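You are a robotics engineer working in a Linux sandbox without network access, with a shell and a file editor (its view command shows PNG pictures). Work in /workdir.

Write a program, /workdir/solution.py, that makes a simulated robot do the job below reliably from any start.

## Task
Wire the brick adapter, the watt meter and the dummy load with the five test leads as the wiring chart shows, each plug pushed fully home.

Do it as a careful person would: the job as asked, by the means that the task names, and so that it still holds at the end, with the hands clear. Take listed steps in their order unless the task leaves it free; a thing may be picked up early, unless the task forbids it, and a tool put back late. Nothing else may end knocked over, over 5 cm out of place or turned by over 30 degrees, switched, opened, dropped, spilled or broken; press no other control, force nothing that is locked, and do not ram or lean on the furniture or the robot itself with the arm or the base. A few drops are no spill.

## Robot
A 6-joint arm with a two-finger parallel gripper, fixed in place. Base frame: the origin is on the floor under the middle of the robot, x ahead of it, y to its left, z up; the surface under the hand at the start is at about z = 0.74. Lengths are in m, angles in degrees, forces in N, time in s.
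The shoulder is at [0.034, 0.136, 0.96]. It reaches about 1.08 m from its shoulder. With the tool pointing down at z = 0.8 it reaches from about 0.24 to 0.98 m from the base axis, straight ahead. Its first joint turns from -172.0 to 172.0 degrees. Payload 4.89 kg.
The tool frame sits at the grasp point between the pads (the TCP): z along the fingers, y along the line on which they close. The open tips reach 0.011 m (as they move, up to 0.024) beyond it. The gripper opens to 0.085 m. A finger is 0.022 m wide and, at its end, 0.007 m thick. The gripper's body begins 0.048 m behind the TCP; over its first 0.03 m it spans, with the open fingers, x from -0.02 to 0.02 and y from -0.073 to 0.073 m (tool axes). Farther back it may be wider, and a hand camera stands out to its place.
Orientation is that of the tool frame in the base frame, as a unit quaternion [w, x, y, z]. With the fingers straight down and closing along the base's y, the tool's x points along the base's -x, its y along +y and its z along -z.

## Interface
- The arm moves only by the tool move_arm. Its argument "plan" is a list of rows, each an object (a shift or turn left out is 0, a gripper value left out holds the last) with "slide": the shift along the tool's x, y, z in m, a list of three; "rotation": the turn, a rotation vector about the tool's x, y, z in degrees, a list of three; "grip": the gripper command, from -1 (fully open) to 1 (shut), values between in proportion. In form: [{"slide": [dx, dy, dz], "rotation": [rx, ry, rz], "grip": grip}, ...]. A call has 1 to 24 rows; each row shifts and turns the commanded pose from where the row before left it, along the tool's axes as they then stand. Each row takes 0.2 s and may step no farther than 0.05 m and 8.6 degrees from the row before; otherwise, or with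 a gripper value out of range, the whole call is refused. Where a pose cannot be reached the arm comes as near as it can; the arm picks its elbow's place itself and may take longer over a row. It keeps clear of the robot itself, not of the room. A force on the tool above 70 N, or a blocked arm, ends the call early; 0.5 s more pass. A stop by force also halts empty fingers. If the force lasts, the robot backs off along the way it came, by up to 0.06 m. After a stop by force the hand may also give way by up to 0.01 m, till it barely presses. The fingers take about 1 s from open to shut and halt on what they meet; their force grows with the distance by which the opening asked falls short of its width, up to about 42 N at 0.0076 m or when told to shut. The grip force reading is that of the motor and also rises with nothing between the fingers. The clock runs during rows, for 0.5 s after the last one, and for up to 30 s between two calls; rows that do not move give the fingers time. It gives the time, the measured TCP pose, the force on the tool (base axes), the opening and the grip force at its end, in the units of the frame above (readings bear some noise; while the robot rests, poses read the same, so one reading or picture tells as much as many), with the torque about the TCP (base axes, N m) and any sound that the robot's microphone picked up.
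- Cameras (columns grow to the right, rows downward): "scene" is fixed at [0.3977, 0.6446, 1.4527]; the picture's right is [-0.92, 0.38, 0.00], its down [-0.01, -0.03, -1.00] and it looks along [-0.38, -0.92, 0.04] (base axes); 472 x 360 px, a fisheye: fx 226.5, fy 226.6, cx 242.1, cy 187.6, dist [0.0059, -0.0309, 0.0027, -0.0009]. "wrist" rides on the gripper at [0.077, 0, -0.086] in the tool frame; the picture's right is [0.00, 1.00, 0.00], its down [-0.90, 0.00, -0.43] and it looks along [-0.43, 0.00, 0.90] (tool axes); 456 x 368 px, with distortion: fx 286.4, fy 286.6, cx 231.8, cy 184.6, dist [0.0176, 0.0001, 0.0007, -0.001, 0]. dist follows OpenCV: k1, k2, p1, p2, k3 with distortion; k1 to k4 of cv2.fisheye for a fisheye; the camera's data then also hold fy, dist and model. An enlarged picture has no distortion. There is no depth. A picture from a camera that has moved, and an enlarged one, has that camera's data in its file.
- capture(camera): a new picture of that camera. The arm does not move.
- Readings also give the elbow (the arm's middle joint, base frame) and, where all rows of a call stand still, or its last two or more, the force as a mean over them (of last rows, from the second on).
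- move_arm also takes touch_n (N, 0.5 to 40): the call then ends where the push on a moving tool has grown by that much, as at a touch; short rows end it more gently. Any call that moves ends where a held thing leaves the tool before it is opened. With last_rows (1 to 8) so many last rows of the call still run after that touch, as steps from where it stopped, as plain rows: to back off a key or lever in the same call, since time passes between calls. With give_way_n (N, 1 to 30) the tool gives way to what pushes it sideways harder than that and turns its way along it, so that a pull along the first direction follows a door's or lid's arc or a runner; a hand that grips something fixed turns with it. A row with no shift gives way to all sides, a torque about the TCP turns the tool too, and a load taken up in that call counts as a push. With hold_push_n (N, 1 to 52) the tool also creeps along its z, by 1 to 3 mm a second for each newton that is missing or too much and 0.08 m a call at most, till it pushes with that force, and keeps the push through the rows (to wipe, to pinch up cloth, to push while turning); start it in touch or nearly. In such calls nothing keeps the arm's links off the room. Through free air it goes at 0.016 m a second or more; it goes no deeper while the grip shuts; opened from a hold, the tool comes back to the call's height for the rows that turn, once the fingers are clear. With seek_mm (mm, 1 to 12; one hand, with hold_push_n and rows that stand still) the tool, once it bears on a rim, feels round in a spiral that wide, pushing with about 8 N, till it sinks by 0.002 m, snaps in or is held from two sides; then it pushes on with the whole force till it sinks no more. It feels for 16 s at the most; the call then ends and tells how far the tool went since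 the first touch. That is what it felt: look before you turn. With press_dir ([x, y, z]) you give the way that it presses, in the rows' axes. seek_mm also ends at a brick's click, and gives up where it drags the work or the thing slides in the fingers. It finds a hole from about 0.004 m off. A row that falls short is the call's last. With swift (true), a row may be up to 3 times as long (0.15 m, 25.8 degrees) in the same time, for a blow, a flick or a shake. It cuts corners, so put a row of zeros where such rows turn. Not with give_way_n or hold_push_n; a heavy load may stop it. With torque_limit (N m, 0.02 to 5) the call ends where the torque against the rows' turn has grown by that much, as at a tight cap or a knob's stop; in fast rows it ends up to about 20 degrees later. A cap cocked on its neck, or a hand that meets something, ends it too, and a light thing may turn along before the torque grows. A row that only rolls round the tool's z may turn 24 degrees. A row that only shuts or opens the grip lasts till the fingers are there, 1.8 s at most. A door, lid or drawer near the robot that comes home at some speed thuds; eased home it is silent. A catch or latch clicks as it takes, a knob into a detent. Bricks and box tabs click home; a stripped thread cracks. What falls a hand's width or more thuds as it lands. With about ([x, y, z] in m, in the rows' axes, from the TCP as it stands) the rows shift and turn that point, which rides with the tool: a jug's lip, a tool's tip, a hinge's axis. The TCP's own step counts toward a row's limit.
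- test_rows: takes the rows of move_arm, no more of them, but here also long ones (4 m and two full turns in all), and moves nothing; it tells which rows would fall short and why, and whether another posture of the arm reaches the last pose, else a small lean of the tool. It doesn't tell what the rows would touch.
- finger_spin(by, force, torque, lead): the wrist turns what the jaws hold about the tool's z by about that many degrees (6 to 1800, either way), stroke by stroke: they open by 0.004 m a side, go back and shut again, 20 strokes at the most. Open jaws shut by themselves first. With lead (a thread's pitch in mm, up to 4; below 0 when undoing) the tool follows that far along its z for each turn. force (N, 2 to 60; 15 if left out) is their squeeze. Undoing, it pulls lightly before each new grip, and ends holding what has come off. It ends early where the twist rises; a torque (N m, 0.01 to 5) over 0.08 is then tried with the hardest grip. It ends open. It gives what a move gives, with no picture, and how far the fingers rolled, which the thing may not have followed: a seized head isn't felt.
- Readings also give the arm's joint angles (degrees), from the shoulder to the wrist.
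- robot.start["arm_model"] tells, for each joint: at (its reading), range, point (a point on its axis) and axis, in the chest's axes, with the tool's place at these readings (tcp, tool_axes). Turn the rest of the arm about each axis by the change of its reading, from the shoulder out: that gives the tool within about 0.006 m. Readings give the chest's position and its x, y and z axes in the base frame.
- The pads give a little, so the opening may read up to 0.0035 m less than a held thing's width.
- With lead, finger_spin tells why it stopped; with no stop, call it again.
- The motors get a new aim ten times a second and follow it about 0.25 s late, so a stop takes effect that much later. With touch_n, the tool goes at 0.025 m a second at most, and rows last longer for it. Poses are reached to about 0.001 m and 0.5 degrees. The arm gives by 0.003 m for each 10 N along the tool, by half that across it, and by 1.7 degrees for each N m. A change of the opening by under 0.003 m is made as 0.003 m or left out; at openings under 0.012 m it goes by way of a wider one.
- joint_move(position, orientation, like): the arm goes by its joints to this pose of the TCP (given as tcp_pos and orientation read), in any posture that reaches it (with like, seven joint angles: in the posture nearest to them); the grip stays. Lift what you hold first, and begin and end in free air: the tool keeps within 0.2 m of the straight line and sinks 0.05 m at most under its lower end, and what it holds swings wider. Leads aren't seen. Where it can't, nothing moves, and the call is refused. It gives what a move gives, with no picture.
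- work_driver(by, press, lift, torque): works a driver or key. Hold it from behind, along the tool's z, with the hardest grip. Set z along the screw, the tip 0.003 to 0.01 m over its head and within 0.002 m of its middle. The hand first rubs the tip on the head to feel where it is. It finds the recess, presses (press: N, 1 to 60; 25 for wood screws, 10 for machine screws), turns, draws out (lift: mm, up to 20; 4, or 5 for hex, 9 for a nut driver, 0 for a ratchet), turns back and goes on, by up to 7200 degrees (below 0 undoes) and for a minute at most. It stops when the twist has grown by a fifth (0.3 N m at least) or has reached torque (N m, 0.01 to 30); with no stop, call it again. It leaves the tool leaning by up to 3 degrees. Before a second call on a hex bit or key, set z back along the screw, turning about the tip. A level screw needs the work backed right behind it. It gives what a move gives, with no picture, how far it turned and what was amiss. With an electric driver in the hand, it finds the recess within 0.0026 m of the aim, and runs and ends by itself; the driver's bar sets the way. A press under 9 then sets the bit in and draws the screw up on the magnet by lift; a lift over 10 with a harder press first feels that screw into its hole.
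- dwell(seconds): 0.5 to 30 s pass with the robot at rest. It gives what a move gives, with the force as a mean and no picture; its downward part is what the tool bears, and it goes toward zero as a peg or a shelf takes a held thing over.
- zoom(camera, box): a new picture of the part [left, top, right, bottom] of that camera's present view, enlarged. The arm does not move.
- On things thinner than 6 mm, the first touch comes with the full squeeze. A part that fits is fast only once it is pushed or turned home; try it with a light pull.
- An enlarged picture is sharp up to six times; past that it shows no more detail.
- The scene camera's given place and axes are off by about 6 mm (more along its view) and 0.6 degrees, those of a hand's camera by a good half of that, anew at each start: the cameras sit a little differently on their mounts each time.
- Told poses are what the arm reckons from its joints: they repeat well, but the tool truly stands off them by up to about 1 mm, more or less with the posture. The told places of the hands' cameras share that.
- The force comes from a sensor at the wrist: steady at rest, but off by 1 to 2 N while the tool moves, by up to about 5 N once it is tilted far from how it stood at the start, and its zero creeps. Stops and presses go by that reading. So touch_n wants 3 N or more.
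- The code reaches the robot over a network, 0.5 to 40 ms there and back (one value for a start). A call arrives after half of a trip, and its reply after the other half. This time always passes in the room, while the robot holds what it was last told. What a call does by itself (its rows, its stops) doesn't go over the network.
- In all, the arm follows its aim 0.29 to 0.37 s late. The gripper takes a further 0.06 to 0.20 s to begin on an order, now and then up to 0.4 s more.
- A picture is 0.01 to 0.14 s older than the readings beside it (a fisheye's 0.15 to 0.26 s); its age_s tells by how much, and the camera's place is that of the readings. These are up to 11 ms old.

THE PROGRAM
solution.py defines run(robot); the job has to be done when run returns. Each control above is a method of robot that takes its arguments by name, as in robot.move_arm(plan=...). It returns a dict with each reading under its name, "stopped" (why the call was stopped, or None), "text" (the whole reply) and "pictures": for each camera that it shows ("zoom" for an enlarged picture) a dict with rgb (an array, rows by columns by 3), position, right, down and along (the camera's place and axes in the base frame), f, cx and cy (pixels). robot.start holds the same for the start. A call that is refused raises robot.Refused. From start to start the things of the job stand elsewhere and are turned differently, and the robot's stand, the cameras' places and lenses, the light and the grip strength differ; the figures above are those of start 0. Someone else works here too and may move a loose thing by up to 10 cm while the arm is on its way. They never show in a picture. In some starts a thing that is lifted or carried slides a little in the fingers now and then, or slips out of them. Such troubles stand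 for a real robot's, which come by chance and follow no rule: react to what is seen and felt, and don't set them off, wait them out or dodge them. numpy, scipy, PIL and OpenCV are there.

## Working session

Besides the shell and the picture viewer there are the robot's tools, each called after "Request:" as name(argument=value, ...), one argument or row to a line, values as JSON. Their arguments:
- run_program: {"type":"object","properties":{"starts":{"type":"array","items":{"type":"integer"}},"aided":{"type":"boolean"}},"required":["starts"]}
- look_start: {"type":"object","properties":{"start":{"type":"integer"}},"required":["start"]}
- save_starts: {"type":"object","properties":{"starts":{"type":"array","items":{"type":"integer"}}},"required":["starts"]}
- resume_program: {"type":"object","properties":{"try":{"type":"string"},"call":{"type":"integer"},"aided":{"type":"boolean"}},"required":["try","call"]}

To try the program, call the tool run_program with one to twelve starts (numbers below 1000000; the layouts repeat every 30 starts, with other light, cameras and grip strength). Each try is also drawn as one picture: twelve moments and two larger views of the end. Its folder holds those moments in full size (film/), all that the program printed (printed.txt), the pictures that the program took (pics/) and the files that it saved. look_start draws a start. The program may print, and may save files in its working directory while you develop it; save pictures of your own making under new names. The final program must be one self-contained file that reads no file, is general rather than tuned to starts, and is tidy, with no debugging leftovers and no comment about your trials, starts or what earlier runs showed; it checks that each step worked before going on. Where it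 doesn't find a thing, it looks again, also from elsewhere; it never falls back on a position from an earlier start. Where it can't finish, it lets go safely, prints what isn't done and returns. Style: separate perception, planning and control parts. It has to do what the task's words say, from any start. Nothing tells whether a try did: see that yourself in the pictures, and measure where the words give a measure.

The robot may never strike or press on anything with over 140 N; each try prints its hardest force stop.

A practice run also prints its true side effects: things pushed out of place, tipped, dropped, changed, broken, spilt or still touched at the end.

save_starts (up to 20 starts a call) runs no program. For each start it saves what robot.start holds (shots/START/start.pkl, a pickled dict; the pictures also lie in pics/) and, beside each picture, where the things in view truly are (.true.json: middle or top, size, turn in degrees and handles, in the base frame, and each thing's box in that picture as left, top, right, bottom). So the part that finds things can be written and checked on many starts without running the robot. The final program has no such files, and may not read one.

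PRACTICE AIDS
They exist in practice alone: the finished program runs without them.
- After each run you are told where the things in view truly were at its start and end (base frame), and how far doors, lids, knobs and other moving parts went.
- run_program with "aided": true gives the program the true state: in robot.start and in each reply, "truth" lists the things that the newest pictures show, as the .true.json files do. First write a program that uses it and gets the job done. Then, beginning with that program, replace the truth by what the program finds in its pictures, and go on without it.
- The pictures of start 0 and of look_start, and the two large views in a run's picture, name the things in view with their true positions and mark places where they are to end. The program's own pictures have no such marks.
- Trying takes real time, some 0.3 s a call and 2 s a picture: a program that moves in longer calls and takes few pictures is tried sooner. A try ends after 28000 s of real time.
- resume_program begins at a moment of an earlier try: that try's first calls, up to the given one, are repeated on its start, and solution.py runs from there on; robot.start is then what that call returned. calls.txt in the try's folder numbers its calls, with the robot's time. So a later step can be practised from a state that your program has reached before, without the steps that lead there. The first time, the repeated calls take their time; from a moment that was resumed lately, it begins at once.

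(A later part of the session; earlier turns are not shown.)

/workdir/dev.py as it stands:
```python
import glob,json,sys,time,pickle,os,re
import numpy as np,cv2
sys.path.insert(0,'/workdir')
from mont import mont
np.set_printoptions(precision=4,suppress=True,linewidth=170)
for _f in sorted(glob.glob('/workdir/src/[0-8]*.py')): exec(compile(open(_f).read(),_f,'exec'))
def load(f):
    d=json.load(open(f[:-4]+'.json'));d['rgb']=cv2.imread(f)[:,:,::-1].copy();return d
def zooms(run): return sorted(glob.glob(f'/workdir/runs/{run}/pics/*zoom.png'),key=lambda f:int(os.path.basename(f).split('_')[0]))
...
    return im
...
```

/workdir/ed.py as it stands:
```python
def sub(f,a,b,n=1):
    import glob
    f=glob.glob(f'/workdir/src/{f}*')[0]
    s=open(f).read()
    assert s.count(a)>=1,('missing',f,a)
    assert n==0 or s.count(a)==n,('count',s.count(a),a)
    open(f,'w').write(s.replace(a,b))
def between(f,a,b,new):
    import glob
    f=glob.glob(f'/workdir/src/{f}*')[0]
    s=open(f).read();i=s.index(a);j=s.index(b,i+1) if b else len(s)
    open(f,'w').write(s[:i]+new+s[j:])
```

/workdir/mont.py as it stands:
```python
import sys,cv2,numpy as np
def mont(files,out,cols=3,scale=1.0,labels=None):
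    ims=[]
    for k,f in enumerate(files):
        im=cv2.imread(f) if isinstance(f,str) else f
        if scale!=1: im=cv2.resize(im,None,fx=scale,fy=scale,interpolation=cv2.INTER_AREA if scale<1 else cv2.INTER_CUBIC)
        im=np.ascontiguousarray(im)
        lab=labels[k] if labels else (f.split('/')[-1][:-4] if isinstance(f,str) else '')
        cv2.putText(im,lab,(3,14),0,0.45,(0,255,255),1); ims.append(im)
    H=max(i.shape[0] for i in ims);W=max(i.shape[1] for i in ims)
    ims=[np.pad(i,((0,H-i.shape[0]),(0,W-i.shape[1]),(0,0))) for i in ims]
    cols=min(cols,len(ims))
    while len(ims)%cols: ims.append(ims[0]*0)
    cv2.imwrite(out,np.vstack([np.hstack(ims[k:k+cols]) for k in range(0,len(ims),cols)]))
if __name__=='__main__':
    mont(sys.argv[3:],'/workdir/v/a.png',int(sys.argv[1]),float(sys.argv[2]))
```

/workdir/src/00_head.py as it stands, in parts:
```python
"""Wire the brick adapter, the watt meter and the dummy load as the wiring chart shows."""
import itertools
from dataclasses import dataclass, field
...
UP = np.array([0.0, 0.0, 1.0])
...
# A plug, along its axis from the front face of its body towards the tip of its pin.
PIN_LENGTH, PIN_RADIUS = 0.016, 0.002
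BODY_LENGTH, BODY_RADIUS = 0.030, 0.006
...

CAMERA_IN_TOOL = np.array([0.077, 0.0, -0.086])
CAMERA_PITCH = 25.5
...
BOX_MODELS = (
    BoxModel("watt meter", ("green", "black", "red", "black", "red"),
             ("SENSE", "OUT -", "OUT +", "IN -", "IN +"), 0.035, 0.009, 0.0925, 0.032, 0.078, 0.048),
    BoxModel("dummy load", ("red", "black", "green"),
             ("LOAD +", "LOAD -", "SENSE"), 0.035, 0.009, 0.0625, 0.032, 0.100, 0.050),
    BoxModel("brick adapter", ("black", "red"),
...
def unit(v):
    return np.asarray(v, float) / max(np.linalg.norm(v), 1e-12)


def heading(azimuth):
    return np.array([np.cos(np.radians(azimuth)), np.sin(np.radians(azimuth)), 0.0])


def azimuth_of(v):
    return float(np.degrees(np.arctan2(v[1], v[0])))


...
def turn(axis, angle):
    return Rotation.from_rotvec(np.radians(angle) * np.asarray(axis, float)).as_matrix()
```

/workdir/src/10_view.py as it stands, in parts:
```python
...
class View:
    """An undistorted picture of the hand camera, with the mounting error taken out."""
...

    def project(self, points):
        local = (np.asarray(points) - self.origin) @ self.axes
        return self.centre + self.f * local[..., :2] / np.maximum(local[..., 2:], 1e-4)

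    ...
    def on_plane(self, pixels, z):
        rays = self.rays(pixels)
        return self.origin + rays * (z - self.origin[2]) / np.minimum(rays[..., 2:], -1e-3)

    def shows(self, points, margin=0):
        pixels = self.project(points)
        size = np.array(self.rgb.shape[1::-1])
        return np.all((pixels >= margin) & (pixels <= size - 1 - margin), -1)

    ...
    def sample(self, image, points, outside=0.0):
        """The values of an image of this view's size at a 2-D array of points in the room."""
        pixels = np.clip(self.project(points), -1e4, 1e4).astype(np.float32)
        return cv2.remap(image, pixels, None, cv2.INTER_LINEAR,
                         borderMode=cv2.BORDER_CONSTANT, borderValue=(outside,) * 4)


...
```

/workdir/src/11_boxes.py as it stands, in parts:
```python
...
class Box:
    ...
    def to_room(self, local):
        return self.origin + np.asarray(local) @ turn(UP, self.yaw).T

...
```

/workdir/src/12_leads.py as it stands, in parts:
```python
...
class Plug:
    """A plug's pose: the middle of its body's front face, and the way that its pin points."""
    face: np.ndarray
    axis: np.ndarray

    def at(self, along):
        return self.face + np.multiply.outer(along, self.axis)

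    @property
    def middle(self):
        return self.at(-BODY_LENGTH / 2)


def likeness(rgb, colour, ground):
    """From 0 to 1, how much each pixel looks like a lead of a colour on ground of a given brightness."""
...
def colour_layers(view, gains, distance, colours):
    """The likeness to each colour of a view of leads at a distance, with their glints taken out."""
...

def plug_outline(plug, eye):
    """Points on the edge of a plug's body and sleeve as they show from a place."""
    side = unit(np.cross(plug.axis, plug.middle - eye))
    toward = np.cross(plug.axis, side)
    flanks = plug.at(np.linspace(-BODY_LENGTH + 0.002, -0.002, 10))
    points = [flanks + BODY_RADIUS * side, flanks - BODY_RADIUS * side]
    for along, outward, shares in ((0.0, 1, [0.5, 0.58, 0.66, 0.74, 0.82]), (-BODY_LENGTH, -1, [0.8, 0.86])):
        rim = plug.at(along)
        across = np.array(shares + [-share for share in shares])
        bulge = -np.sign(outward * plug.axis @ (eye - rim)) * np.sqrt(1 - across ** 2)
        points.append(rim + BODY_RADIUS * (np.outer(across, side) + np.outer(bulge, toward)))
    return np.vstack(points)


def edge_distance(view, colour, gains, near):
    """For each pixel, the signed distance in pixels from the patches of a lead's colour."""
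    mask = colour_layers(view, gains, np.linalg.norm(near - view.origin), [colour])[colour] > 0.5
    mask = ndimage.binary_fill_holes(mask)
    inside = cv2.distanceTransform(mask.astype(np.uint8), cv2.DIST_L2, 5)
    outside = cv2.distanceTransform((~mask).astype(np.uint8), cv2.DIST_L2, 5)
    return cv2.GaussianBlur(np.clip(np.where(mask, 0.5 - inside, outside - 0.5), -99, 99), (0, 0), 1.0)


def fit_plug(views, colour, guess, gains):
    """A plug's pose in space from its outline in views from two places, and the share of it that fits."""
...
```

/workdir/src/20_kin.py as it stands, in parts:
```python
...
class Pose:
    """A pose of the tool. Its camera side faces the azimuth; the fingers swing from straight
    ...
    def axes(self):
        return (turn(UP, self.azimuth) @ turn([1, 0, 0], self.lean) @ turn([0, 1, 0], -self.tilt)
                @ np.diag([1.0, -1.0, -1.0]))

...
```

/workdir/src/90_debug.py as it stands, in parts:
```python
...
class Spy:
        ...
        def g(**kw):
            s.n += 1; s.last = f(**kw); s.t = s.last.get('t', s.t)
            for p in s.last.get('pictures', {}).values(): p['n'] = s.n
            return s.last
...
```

View /workdir/v/a.png

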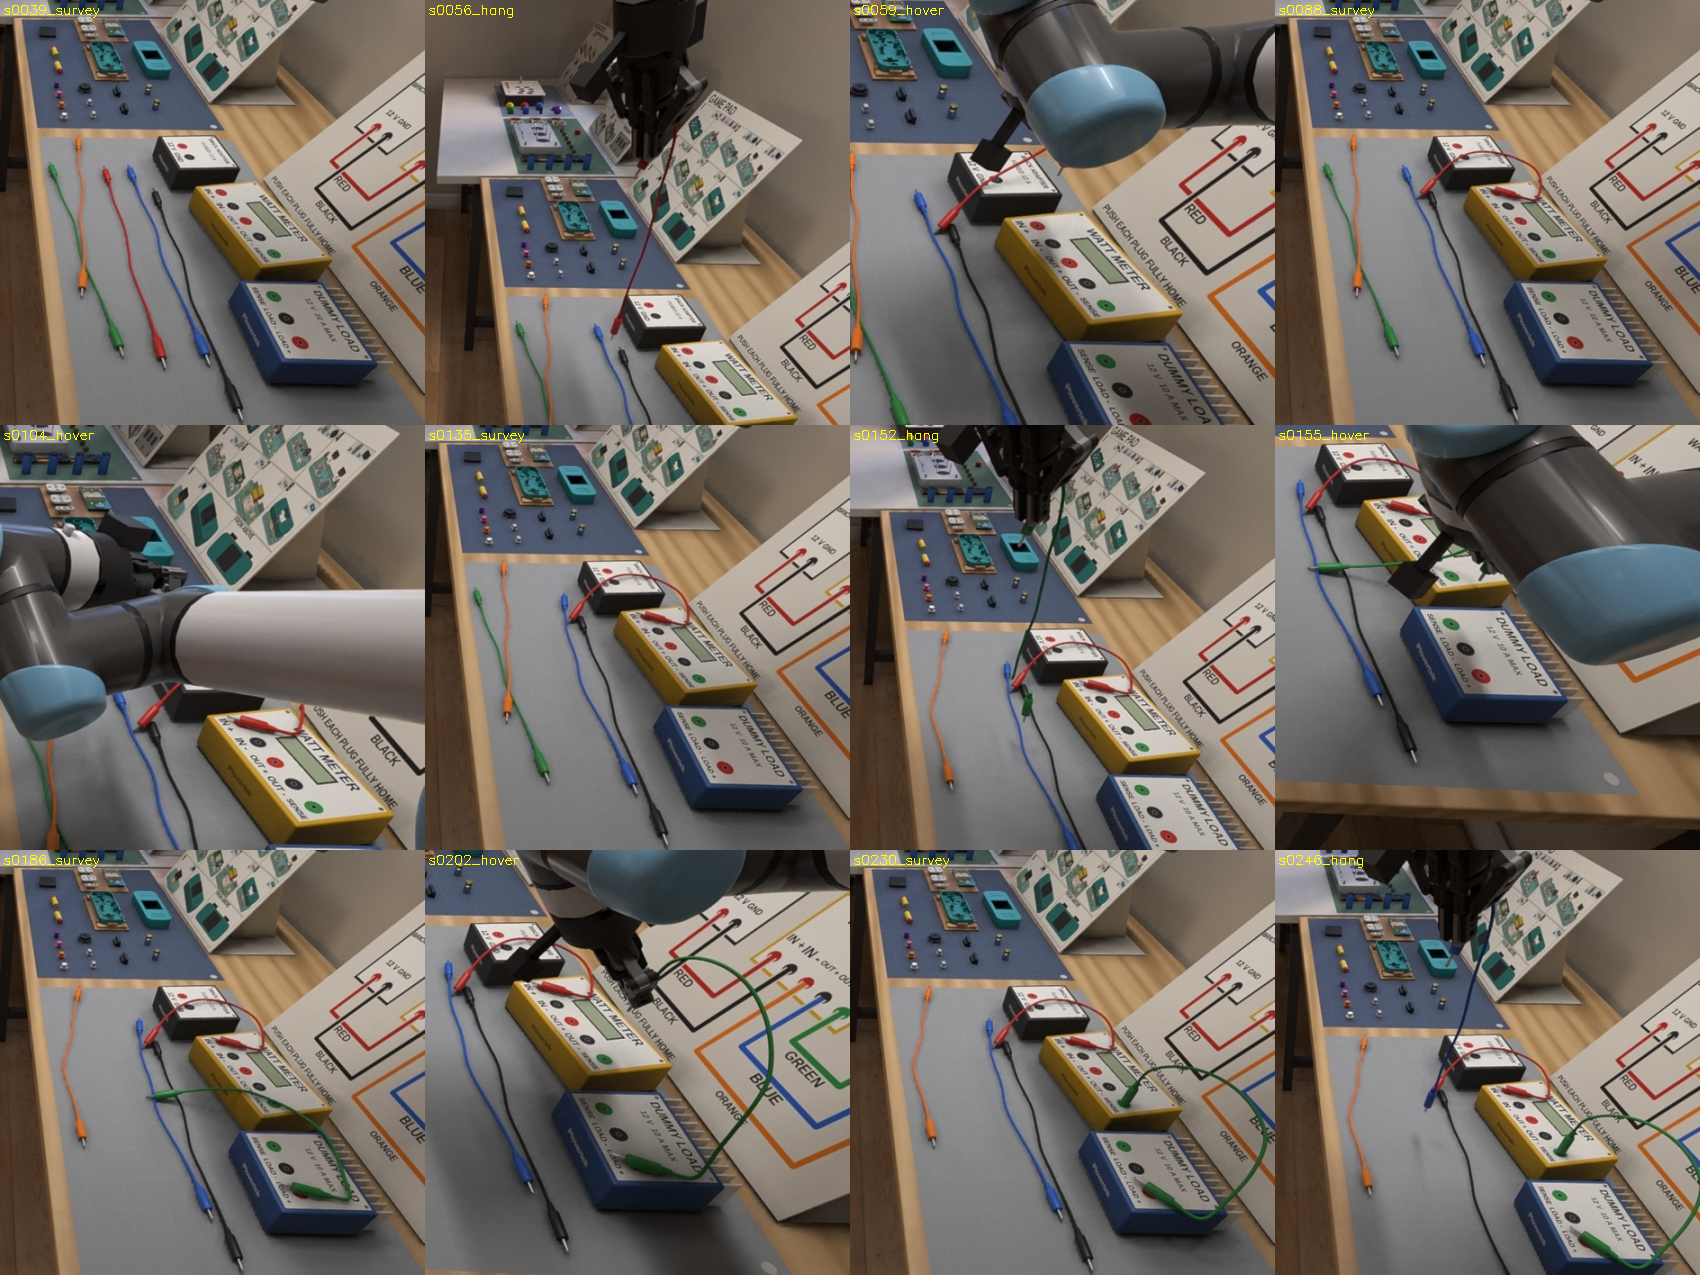

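```bash
cd /workdir; cat >> dev.py <<'EOF'
def K(run,tag): return [(os.path.basename(f)[1:5],pickle.load(open(f,'rb'))) for f in sorted(glob.glob(f'/workdir/runs/{run}/k*_{tag}.pkl'))]
def bgr(v): return np.ascontiguousarray(np.asarray(v.rgb if hasattr(v,'rgb') else v['rgb'])[:,:,::-1]).astype(np.uint8)
def dots(im,px,col=(0,255,255)):
    for p in np.reshape(px,(-1,2)): cv2.circle(im,tuple(int(round(x*8)) for x in p),8,col,-1,cv2.LINE_AA,3)
    return im
def unbox(B): return {n:Box([m for m in BOX_MODELS if m.name==n][0],b['origin'],b['yaw']) for n,b in B.items()}
EOF
cat > t1.py <<'EOF'
exec(open('dev.py').read())
H=K('008_start10','hand');S=K('008_start10','stereo');print([(n,d['c'],d['stage']) for n,d in H if d['c']=='black'])
H=dict(H);ims=[]
for n in ['0067','0214']+[n for n,d in H.items() if d['c']=='black'][0:3:2]: ims.append(bgr(H[n]['v']))
for n,d in S[:2]:
    V=[View(p,d['mount']) for p in d['V']];p,q=fit_plug(V,d['c'],Plug(**d['plug']),d['g'])
    for v in V: ims.append(dots(bgr(v),v.project(plug_outline(p,v.origin))))
mont(ims,'v/a.png',4)
EOF
python3 t1.py
```

```text
[('0433', 'black', 'grasp'), ('0444', 'black', 'hover'), ('0448', 'black', 'hover'), ('0452', 'black', 'home'), ('0483', 'black', 'grasp'), ('0490', 'black', 'hover'), ('0494', 'black', 'hover'), ('0500', 'black', 'home')]Traceback (most recent call last):
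  File "/workdir/t1.py", line 6, in <module>
    V=[View(p,d['mount']) for p in d['V']];p,q=fit_plug(V,d['c'],Plug(**d['plug']),d['g'])
                                                                 ~~~~^^^^^^^^^^^^^
TypeError: Plug.__init__() got an unexpected keyword argument 'score'
```

View /workdir/v/a.png

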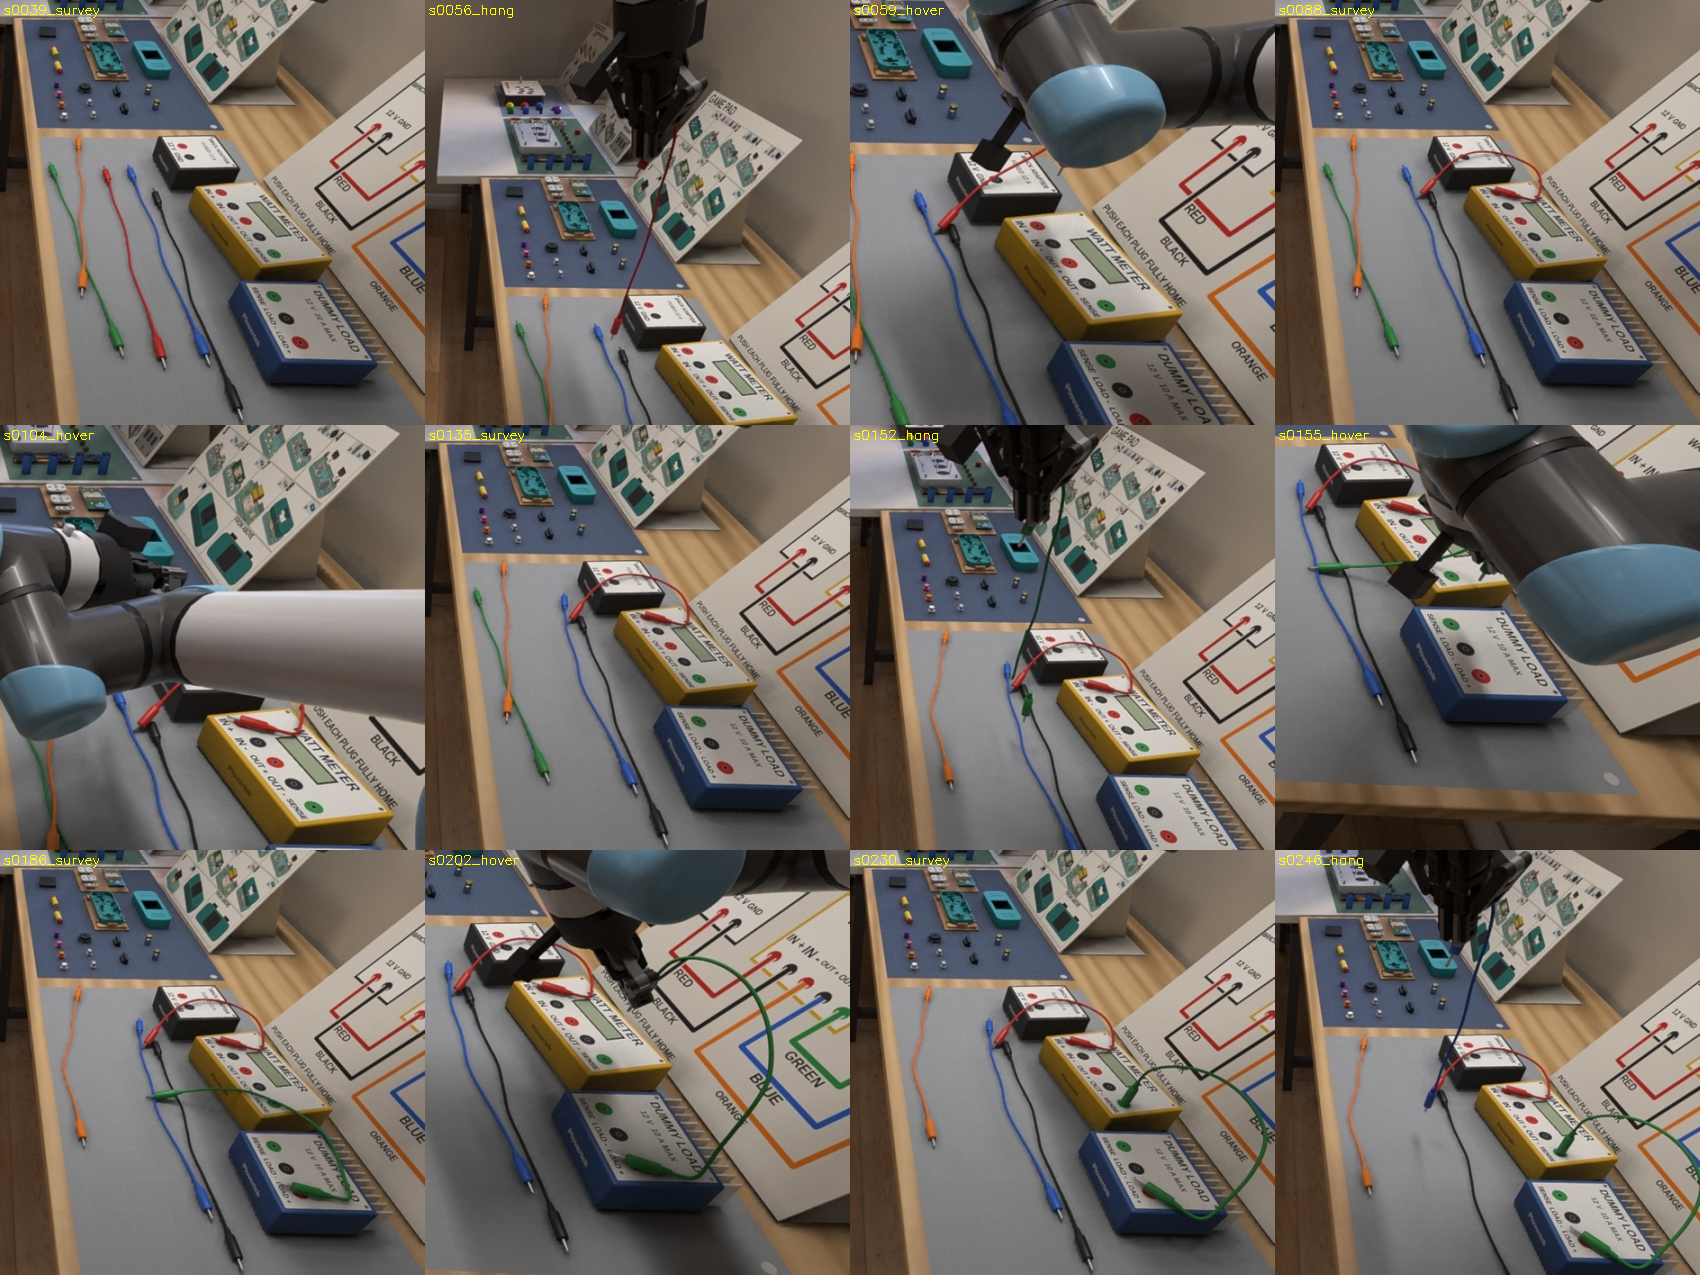

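```bash
cd /workdir; echo "def unplug(d): return Plug(d['face'],d['axis'])" >> dev.py; sed -i "s/Plug(\*\*d\['plug'\])/unplug(d['plug'])/" t1.py; rm v/a.png; python3 t1.py
```

```text
[('0433', 'black', 'grasp'), ('0444', 'black', 'hover'), ('0448', 'black', 'hover'), ('0452', 'black', 'home'), ('0483', 'black', 'grasp'), ('0490', 'black', 'hover'), ('0494', 'black', 'hover'), ('0500', 'black', 'home')]
```

View /workdir/v/a.png

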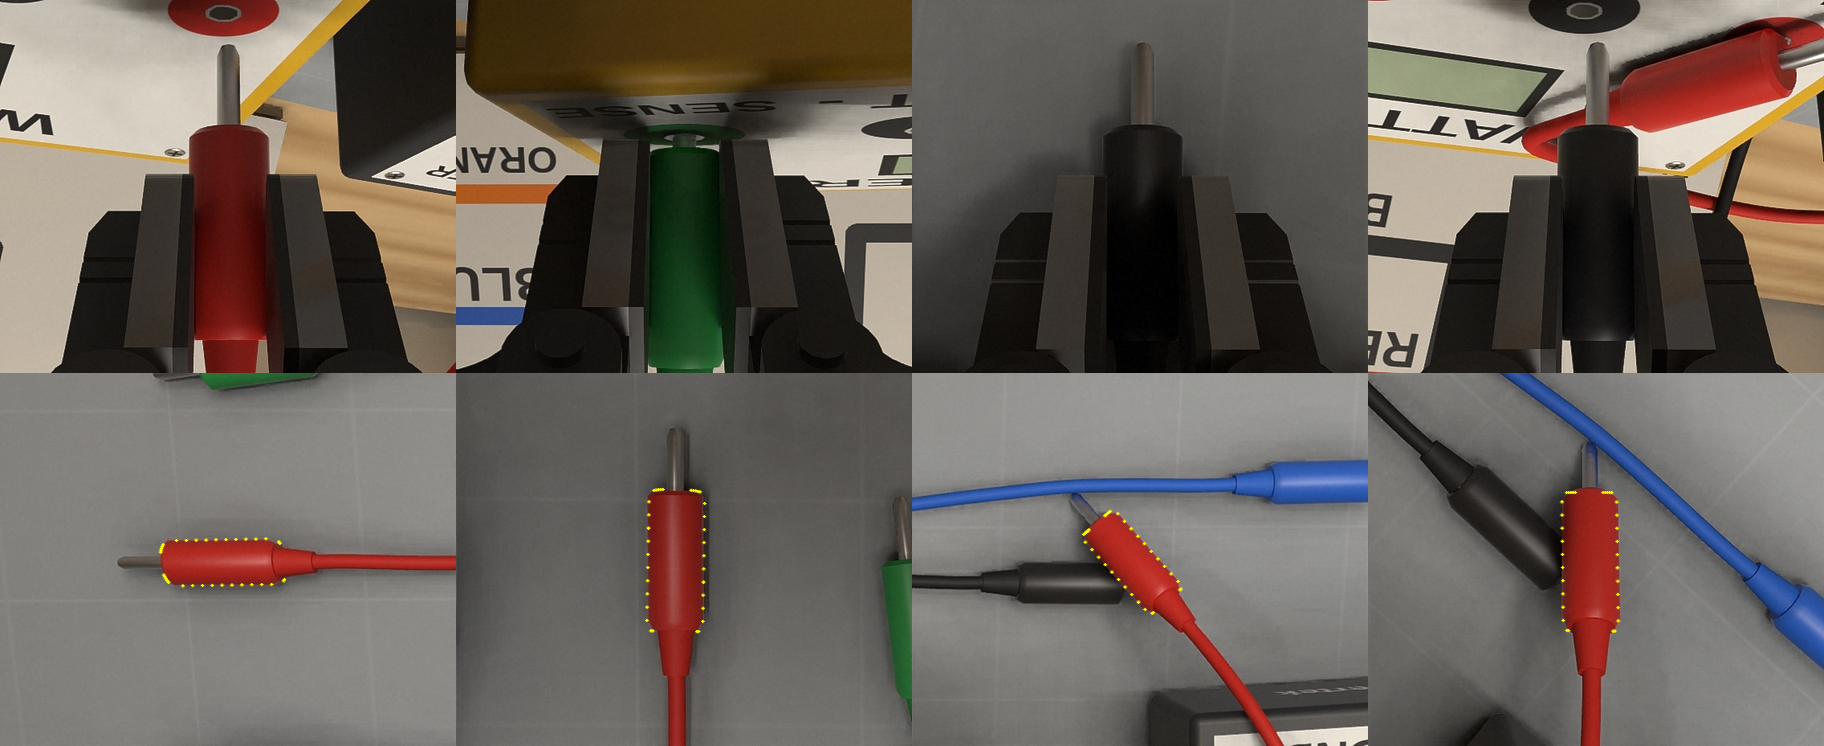

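```bash
cd /workdir; cat > t1.py <<'EOF'
exec(open('dev.py').read())
H=dict(K('008_start10','hand'));S=K('008_start10','stereo')
ims=[]
def rect(v,p):
    side=unit(np.cross(p.axis,p.middle-v.origin))
    s,r=np.meshgrid(np.arange(-48,20,.04),np.arange(-7.2,7.2,.04))
    im=v.sample(v.rgb,p.face+.001*(s[...,None]*p.axis+r[...,None]*side))[:,:,::-1].clip(0,255).astype(np.uint8).copy()
    for k in range(-48,20):
        x=int((k+48)*25);cv2.line(im,(x,172),(x,188 if k%5 else 200),(0,255,255),1)
        if k%5==0: cv2.putText(im,str(k),(x-10,215),0,.45,(0,255,255),1)
    for k in range(-7,8):
        for x in range(0,1700,25): im[180+k*25,x:x+3]=(255,255,0)
    return im
n,d=S[0];V=[View(p,d['mount']) for p in d['V']];p,q=fit_plug(V,d['c'],unplug(d['plug']),d['g'])
v=V[1];p=Plug(v.on_plane(v.project(p.face),.7453),heading(180));ims.append(rect(v,p))
d=H['0052'];ims.append(rect(View(d['v'],d['mount']),Plug(p.face+[0,.0006,0],p.axis)))
mont(ims,'v/a.png',1)
EOF
python3 t1.py
```

```text
(no output)
```

View /workdir/v/a.png

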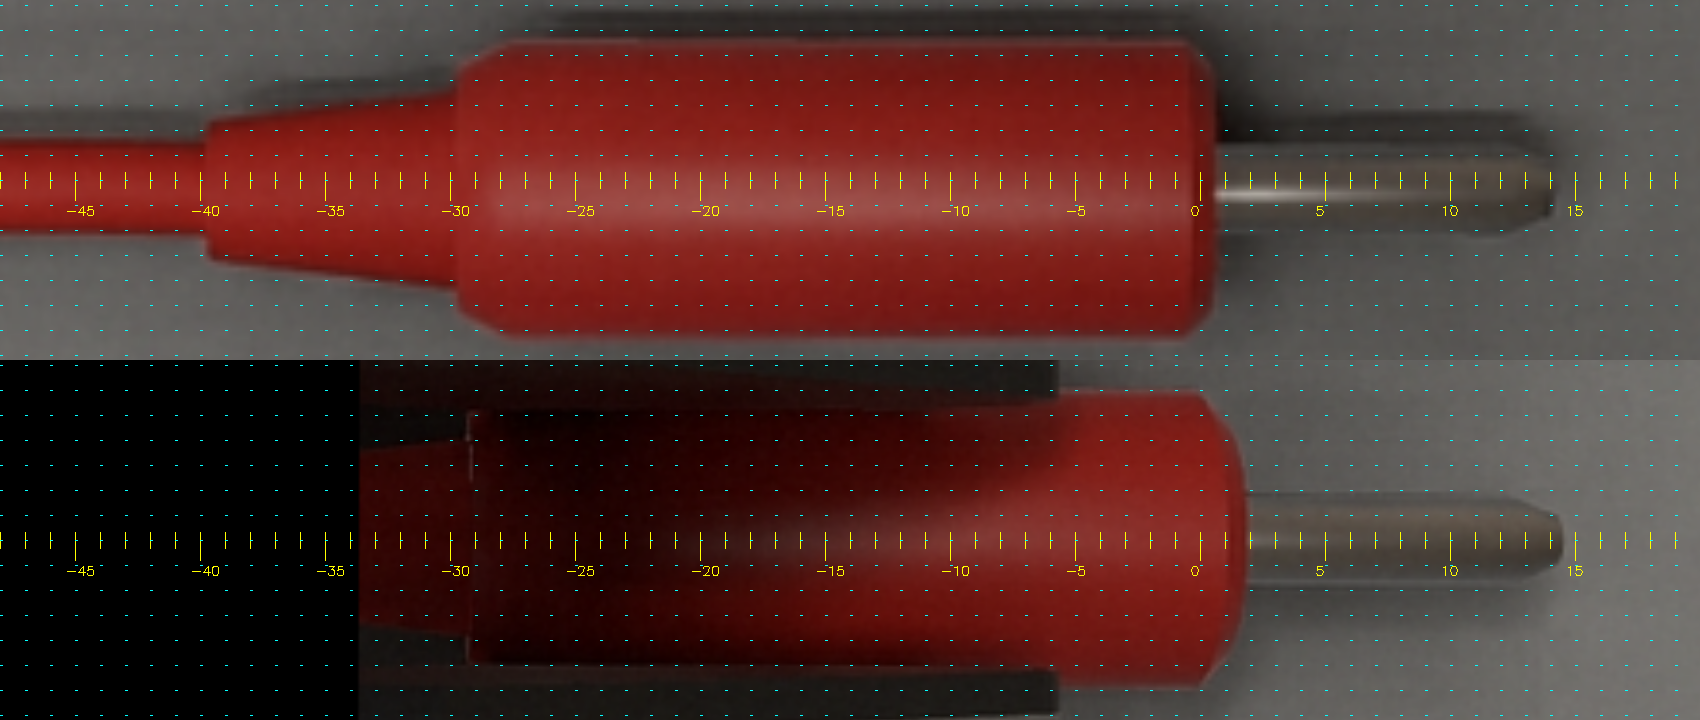

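```bash
cd /workdir; python3 - <<'EOF'
from ed import *
between('00','PIN_LENGTH, PIN','CAMERA_IN_TOOL','''PIN_LENGTH, BODY_LENGTH, TAIL_LENGTH, BODY_RADIUS = 0.014, 0.030, 0.040, 0.006
PLUG_PROFILE = 0.001 * np.array([(14, 0), (14, 1.0), (12, 1.85), (0, 1.85), (0, 5), (-1, 6), (-28, 6),
                                 (-30, 4.8), (-30, 4), (-40, 2.8), (-40, 0)])
CABLE_LENGTH = 0.32

''')
between('12','def plug_outline',None,'')
sub('12','''    @property
    def middle''','''    @property
    def tip(self):
        return self.at(PIN_LENGTH)

    @property
    def middle''')
EOF
cat > src/13_plugfit.py <<'EOF'
def plug_outline(plug, eye):
    """Points on a plug's outline as it shows from a place, and its outward normals there."""
    ahead = (eye - plug.face) @ plug.axis
    toward = unit(eye - plug.at(ahead))
    away = (eye - plug.face) @ toward
    steps = np.diff(PLUG_PROFILE, axis=0)
    lengths = np.linalg.norm(steps, axis=1)
    normals = steps[:, ::-1] * [1, -1] / lengths[:, None]
    samples = []
    for k, (corner, normal) in enumerate(zip(PLUG_PROFILE, normals)):
        if normal[1] > 0.1:
            count = max(1, round(lengths[k] / 0.001))
            s, r = (corner + np.outer((np.arange(count) + 0.5) / count, steps[k])).T
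            cosine = (r - normal[0] * (ahead - s) / normal[1]) / away
            samples.append(np.column_stack([s, r, cosine, np.tile(normal, (count, 1))])[np.abs(cosine) < 1])
        before = normals[k - 1]
        if k and before[0] * normal[1] > before[1] * normal[0]:
            count = int(8 + 2500 * corner[1])
            cosine = np.cos((np.arange(count) + 0.5) * np.pi / count)
            sight = np.column_stack([np.full(count, ahead - corner[0]), away * cosine - corner[1]])
            grazing = np.outer(np.abs(sight @ normal), before) + np.outer(np.abs(sight @ before), normal)
            rim = np.column_stack([np.tile(corner, (count, 1)), cosine, grazing])
            samples.append(rim[(sight @ normal) * (sight @ before) < 0])
    s, r, cosine, axial, radial = np.tile(np.vstack(samples), (2, 1)).T
    sine = np.sqrt(1 - cosine ** 2) * np.repeat([1, -1], len(s) // 2)
    spokes = np.outer(cosine, toward) + np.outer(sine, np.cross(plug.axis, toward))
    points = plug.at(s) + r[:, None] * spokes
    outward = (np.outer(axial, plug.axis) + radial[:, None] * spokes) / np.hypot(axial, radial)[:, None]
    rays = (eye - points) / np.linalg.norm(eye - plug.face)
    path = points - plug.face + np.multiply.outer(np.arange(0.001, 0.02, 0.0005), rays)
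    along = path @ plug.axis
    solid = np.interp(-along, -PLUG_PROFILE[:, 0], PLUG_PROFILE[:, 1])
    visible = np.all(np.linalg.norm(path - along[..., None] * plug.axis, axis=-1) > solid - 5e-5, 0)
    return points[visible], outward[visible]


def displaced(plug, change):
    """A plug shifted by change[:3] and swung about its front face by change[3:6], taken at 0.02 m."""
    return Plug(plug.face + change[:3], unit(plug.axis + change[3:6] / 0.02))


def edge_distance(view, colour, gains, near):
    """For each pixel, the signed distance in pixels from the patches of a lead's colour."""
    mask = colour_layers(view, gains, np.linalg.norm(near - view.origin), [colour])[colour] > 0.5
    inside = cv2.distanceTransform(mask.astype(np.uint8), cv2.DIST_L2, 5)
    outside = cv2.distanceTransform((~mask).astype(np.uint8), cv2.DIST_L2, 5)
    return cv2.GaussianBlur(np.clip(np.where(mask, 0.5 - inside, outside - 0.5), -99, 99), (0, 0), 1.0)


def fit_plug(views, colour, guess, sight, gains):
    """The pose of a plug, seen before along a line of sight, from its coloured patch in views
    from two places; and the share of its outline that fits."""
    fields = [edge_distance(view, colour, gains, guess.middle) * np.linalg.norm(guess.middle - view.origin) / view.f
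              for view in views]

    def coloured_outlines(plug):
        outlines = [plug_outline(plug, view.origin)[0] for view in views]
        return [points[(points - plug.face) @ plug.axis < 1e-4] for points in outlines]

    def misfit(change, plug, outlines):
        errors = []
        for view, distance, points in zip(views, fields, outlines):
            swing = np.cross(plug.axis, change[3:6]) / 0.02
            pixels = view.project(points + change[:3] + np.cross(swing, points - plug.face))
            errors.append(ndimage.map_coordinates(distance, pixels.T[::-1], order=1, cval=0.005))
        return 1000 * np.concatenate(errors + [0.1 * change])

    level, starts = unit(guess.axis * [1, 1, 0]), []
    shifts = np.array([rise * sight / sight[2] + along * level + across * np.cross(UP, level)
                       for rise in np.arange(-0.004, 0.06, 0.002) for along in np.arange(-0.009, 0.01, 0.003)
                       for across in (-0.002, 0, 0.002)])
    for pitch, yaw in itertools.product(range(-70, 31, 10), (-20, -10, 0, 10, 20)):
        axis = turn(UP, yaw) @ turn(np.cross(level, UP), pitch) @ level
        plug = Plug(guess.middle + axis * BODY_LENGTH / 2, axis)
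        cost = sum(np.minimum(np.abs(view.sample(distance.astype(np.float32), points + shifts[:, None], 1.0)),
                              0.003).mean(1) for view, distance, points in zip(views, fields, coloured_outlines(plug)))
        starts.append((cost.min(), Plug(plug.face + shifts[cost.argmin()], axis)))
    fits = []
    for _, plug in sorted(starts, key=lambda start: start[0])[:3]:
        for scale in (1.0, 0.5, 0.25):
            fit = optimize.least_squares(misfit, np.zeros(6), args=(plug, coloured_outlines(plug)),
                                         loss="cauchy", f_scale=scale, x_scale=0.001, max_nfev=15)
            plug = displaced(plug, fit.x)
        fits.append((plug, float(np.mean(np.abs(fit.fun) < 0.5)), fit.cost / len(fit.fun)))
    return min(fits, key=lambda item: item[2])[:2]


class EdgeImage:
    """A view's colour gradients, to be read across an outline."""

    def __init__(self, view, distance, blur):
        self.view = view
        sigma = max(1.0, blur * view.f / distance)
        smooth = cv2.GaussianBlur(view.rgb, (0, 0), sigma)
        self.gradients = [sigma * gradient for gradient in np.gradient(smooth, axis=(1, 0))]

    def strength(self, points, normals, shifts):
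        """The edge strength at points of an outline, for each of several shifts of them."""
        across = self.view.project(points + 1e-4 * normals) - self.view.project(points)
        across /= np.linalg.norm(across, axis=1, keepdims=True)
        dx, dy = (self.view.sample(gradient, points + shifts) for gradient in self.gradients)
        return np.linalg.norm(dx * across[:, :1] + dy * across[:, 1:], axis=-1)


def held_outline(plug, eye):
    """The part of a held plug's outline that does not lie against the pads, in the tool frame."""
    points, normals = plug_outline(plug, eye)
    corner = np.array([0.011, 0.0, 0.0245]) - eye
    clear = ((points - eye) @ [corner[2], 0, -corner[0]] > 0) | (np.abs(points[:, 1] - plug.face[1]) < 0.0042)
    return points[clear], normals[clear]


def fit_held_plug(views, guess):
    """The pose of the plug between the fingers, from its edges in views placed in the tool frame;
    and the share of its outline that was found."""
    eye = views[0].origin
    distance = np.linalg.norm(guess.face - eye)
    coarse, fine = ([EdgeImage(view, distance, blur) for view in views] for blur in (0.00025, 0.0001))
    depth = unit((guess.face - eye) * [1, 0, 1])
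    shifts = np.array([[a * np.cross([0, 1, 0], depth) + b * depth + [0, c, 0]] for a in np.arange(-0.012, 0.0121, 0.0004)
                       for b in np.arange(-0.009, 0.01, 0.003) for c in (-0.0004, 0, 0.0004)])
    starts = []
    for pitch in range(-30, 31, 6):
        plug = Plug(guess.face, turn([0, 1, 0], pitch) @ guess.axis)
        points, normals = held_outline(plug, eye)
        worth = sum(np.tanh(image.strength(points, normals, shifts) / 12).mean(1) for image in coarse)
        starts.append((worth.max(), Plug(plug.face + shifts[worth.argmax(), 0], plug.axis)))
    fits = [snap_to_edges(fine, plug) for _, plug in sorted(starts, key=lambda start: -start[0])[:4]]
    return max(fits, key=lambda fit: fit[1])


def snap_to_edges(images, plug):
    offsets = np.linspace(-0.001, 0.001, 81)
    swell = 0.0
    for reach in (0.0005, 0.0004, 0.0003, 0.0002, 0.00015, 0.00012, 0.00012):
        points, normals = held_outline(plug, images[0].view.origin)
        lever = np.cross(np.cross(points - plug.face, normals), plug.axis) / 0.02
        slopes = np.column_stack([normals, lever, np.ones(len(points))])
        found, weights = [], []
        for image in images:
            strength = image.strength(points, normals, offsets[:, None, None] * normals)
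            strength = ndimage.gaussian_filter1d(strength, 1.5, axis=0)
            peaks = (strength == ndimage.maximum_filter1d(strength, 9, axis=0)) * np.tanh(strength / 10) ** 2
            worth = peaks * np.exp(-0.5 * ((offsets[:, None] - swell) / reach) ** 2)
            found.append(offsets[worth.argmax(0)])
            weights.append(worth.max(0) * image.view.shows(points, 6))
        shown = sum(image.view.shows(points, 6).sum() for image in images)
        found, weights, slopes = np.concatenate(found), np.concatenate(weights), np.tile(slopes, (len(images), 1))
        damping = np.diag([0.003] * 3 + [0.01] * 3 + [3.0])
        change = np.linalg.solve(slopes.T @ (slopes * weights[:, None]) + damping, slopes.T @ (weights * found))
        plug, swell = displaced(plug, change), change[6]
    snap_to_edges.last = (points, normals, found, weights, swell)  # DEBUG
    return plug, weights.sum() / max(shown, 1)


EOF
python3 - <<'EOF'
from ed import *
sub('10','''    def project(self''','''    def in_frame(self, position, axes):
        """The same view, placed in another frame."""
        view = copy.copy(self)
        view.origin, view.axes = (self.origin - position) @ axes, axes.T @ self.axes
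        return view

    def project(self''')
sub('00','import itertools','import copy\nimport itertools')
EOF
cat > t1.py <<'EOF'
exec(open('dev.py').read())
for n,d in K('008_start10','stereo'):
    V=[View(p,d['mount']) for p in d['V']];g=unplug(d['plug']);t=time.time();p,q=fit_plug(V,d['c'],g,V[0].origin-g.middle,d['g'])
    print(n,d['c'],p.at(-.013),round(azimuth_of(p.axis)),np.degrees(np.arcsin(p.axis[2])).round(1),round(q,2),round(time.time()-t,2))
for n,d in K('008_start10','hand'):
    P=Pose(**d['P']);h=unplug(d['held'])
    if np.abs(d['truth'][1]).max()>.01 or d['stage']=='home': continue
    v=View(d['v'],d['mount']).in_frame(P.position,P.axes);t=time.time()
    p,q=fit_held_plug([v],h);T=P.to_room(h.at(-.011))+d['truth'][1]
    print(n,d['c'],d['stage'],(p.tip*1000).round(2),np.degrees(np.arctan2(p.axis[0],p.axis[2])).round(1),round(q,2),'err',((T-P.to_room(p.at(-.013)))*1000).round(1),np.degrees(np.arccos(-(P.axes@p.axis)[2])).round(1),d['truth'][3],round(time.time()-t,2))
EOF
python3 t1.py
```

```text
0043 red [0.5823 0.2612 0.7444] -180 -1.0 0.91 0.72
0092 red [0.9052 0.1931 0.7515] 128 -35.6 0.94 0.73
0139 green [0.5948 0.3132 0.7436] -172 0.4 0.91 0.68
0190 green [0.7692 0.2078 0.749 ] 83 -22.8 0.95 0.75
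0234 blue [0.582  0.2045 0.7433] -177 1.1 0.91 0.68
0284 blue [0.728  0.2346 0.7453] 78 -0.1 0.88 0.7
0330 orange [0.6934 0.3459 0.7433] -179 -0.7 0.85 0.67
0380 orange [0.6935 0.3457 0.744 ] -179 -1.0 0.85 0.73
0424 black [0.5188 0.1897 0.7459] -174 -1.5 0.78 0.73
0474 black [0.882  0.178  0.7417] 116 -5.3 0.77 0.75
0052 red grasp [17.56  0.66 45.74] 44.6 0.56 err [-0.9 -0.3  1.2] 87.8 90 0.28
0063 red hover [19.14  0.67 46.55] 44.9 0.9 err [-1.  -0.3  0.8] 5.0 7 0.28
0067 red hover [22.48  0.78 43.27] 52.6 0.69 err [-0.2 -1.5  0.6] 12.7 7 0.26
0148 green grasp [14.72  0.28 50.36] 41.3 0.51 err [-0.5 -1.3  3.9] 89.4 90 0.27
0159 green hover [17.05  0.68 50.79] 41.2 0.85 err [-2.4  0.7  2.1] 1.6 3 0.26
0163 green hover [20.04  0.68 44.11] 37.5 0.72 err [ 2.7 -6.5 -1.3] 2.4 3 0.27
0199 green grasp [15.98  0.08 37.96] 44.8 0.56 err [-1.2 -2.1 -0.2] 65.4 68 0.21
0206 green hover [15.87  0.76 37.37] 44.9 0.93 err [-0.9 -1.9  0.2] 5.2 8 0.23
0210 green hover [16.44  0.92 37.14] 44.7 0.85 err [-1.  -2.2  0.5] 5.1 8 0.21
0242 blue grasp [13.12 -0.41 48.62] 39.0 0.62 err [-1.  -0.3 -0.8] 87.3 90 0.23
0253 blue hover [13.92  0.23 51.35] 40.3 0.84 err [-1.   0.6  1.9] 1.1 3 0.24
0257 blue hover [13.69  0.15 51.12] 40.5 0.89 err [-1.2 -0.1  1.7] 1.2 3 0.25
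0293 blue grasp [13.88  0.82 48.14] 38.4 0.77 err [-1.3 -1.  -0.5] 87.5 90 0.25
0300 blue hover [14.68  0.8  46.95] 39.0 0.91 err [-0.9 -2.1  0.1] 1.1 1 0.27
0304 blue hover [13.4   1.08 49.56] 40.1 0.77 err [-1.   1.3  1.1] 0.4 1 0.25
0433 black grasp [17.99  1.07 46.67] 47.8 0.53 err [ 0.1 -0.6  3.2] 89.0 90 0.26
0444 black hover [20.46  1.2  45.6 ] 46.9 0.95 err [-0.5 -0.9  1.2] 6.7 9 0.26
0448 black hover [20.24  1.02 45.51] 46.7 0.85 err [-0.6 -1.1  0.2] 6.3 9 0.28
0483 black grasp [-2.88 -0.95 66.03] 26.3 0.33 err [-3.2 -2.9  3.3] 68.2 90 0.2
```

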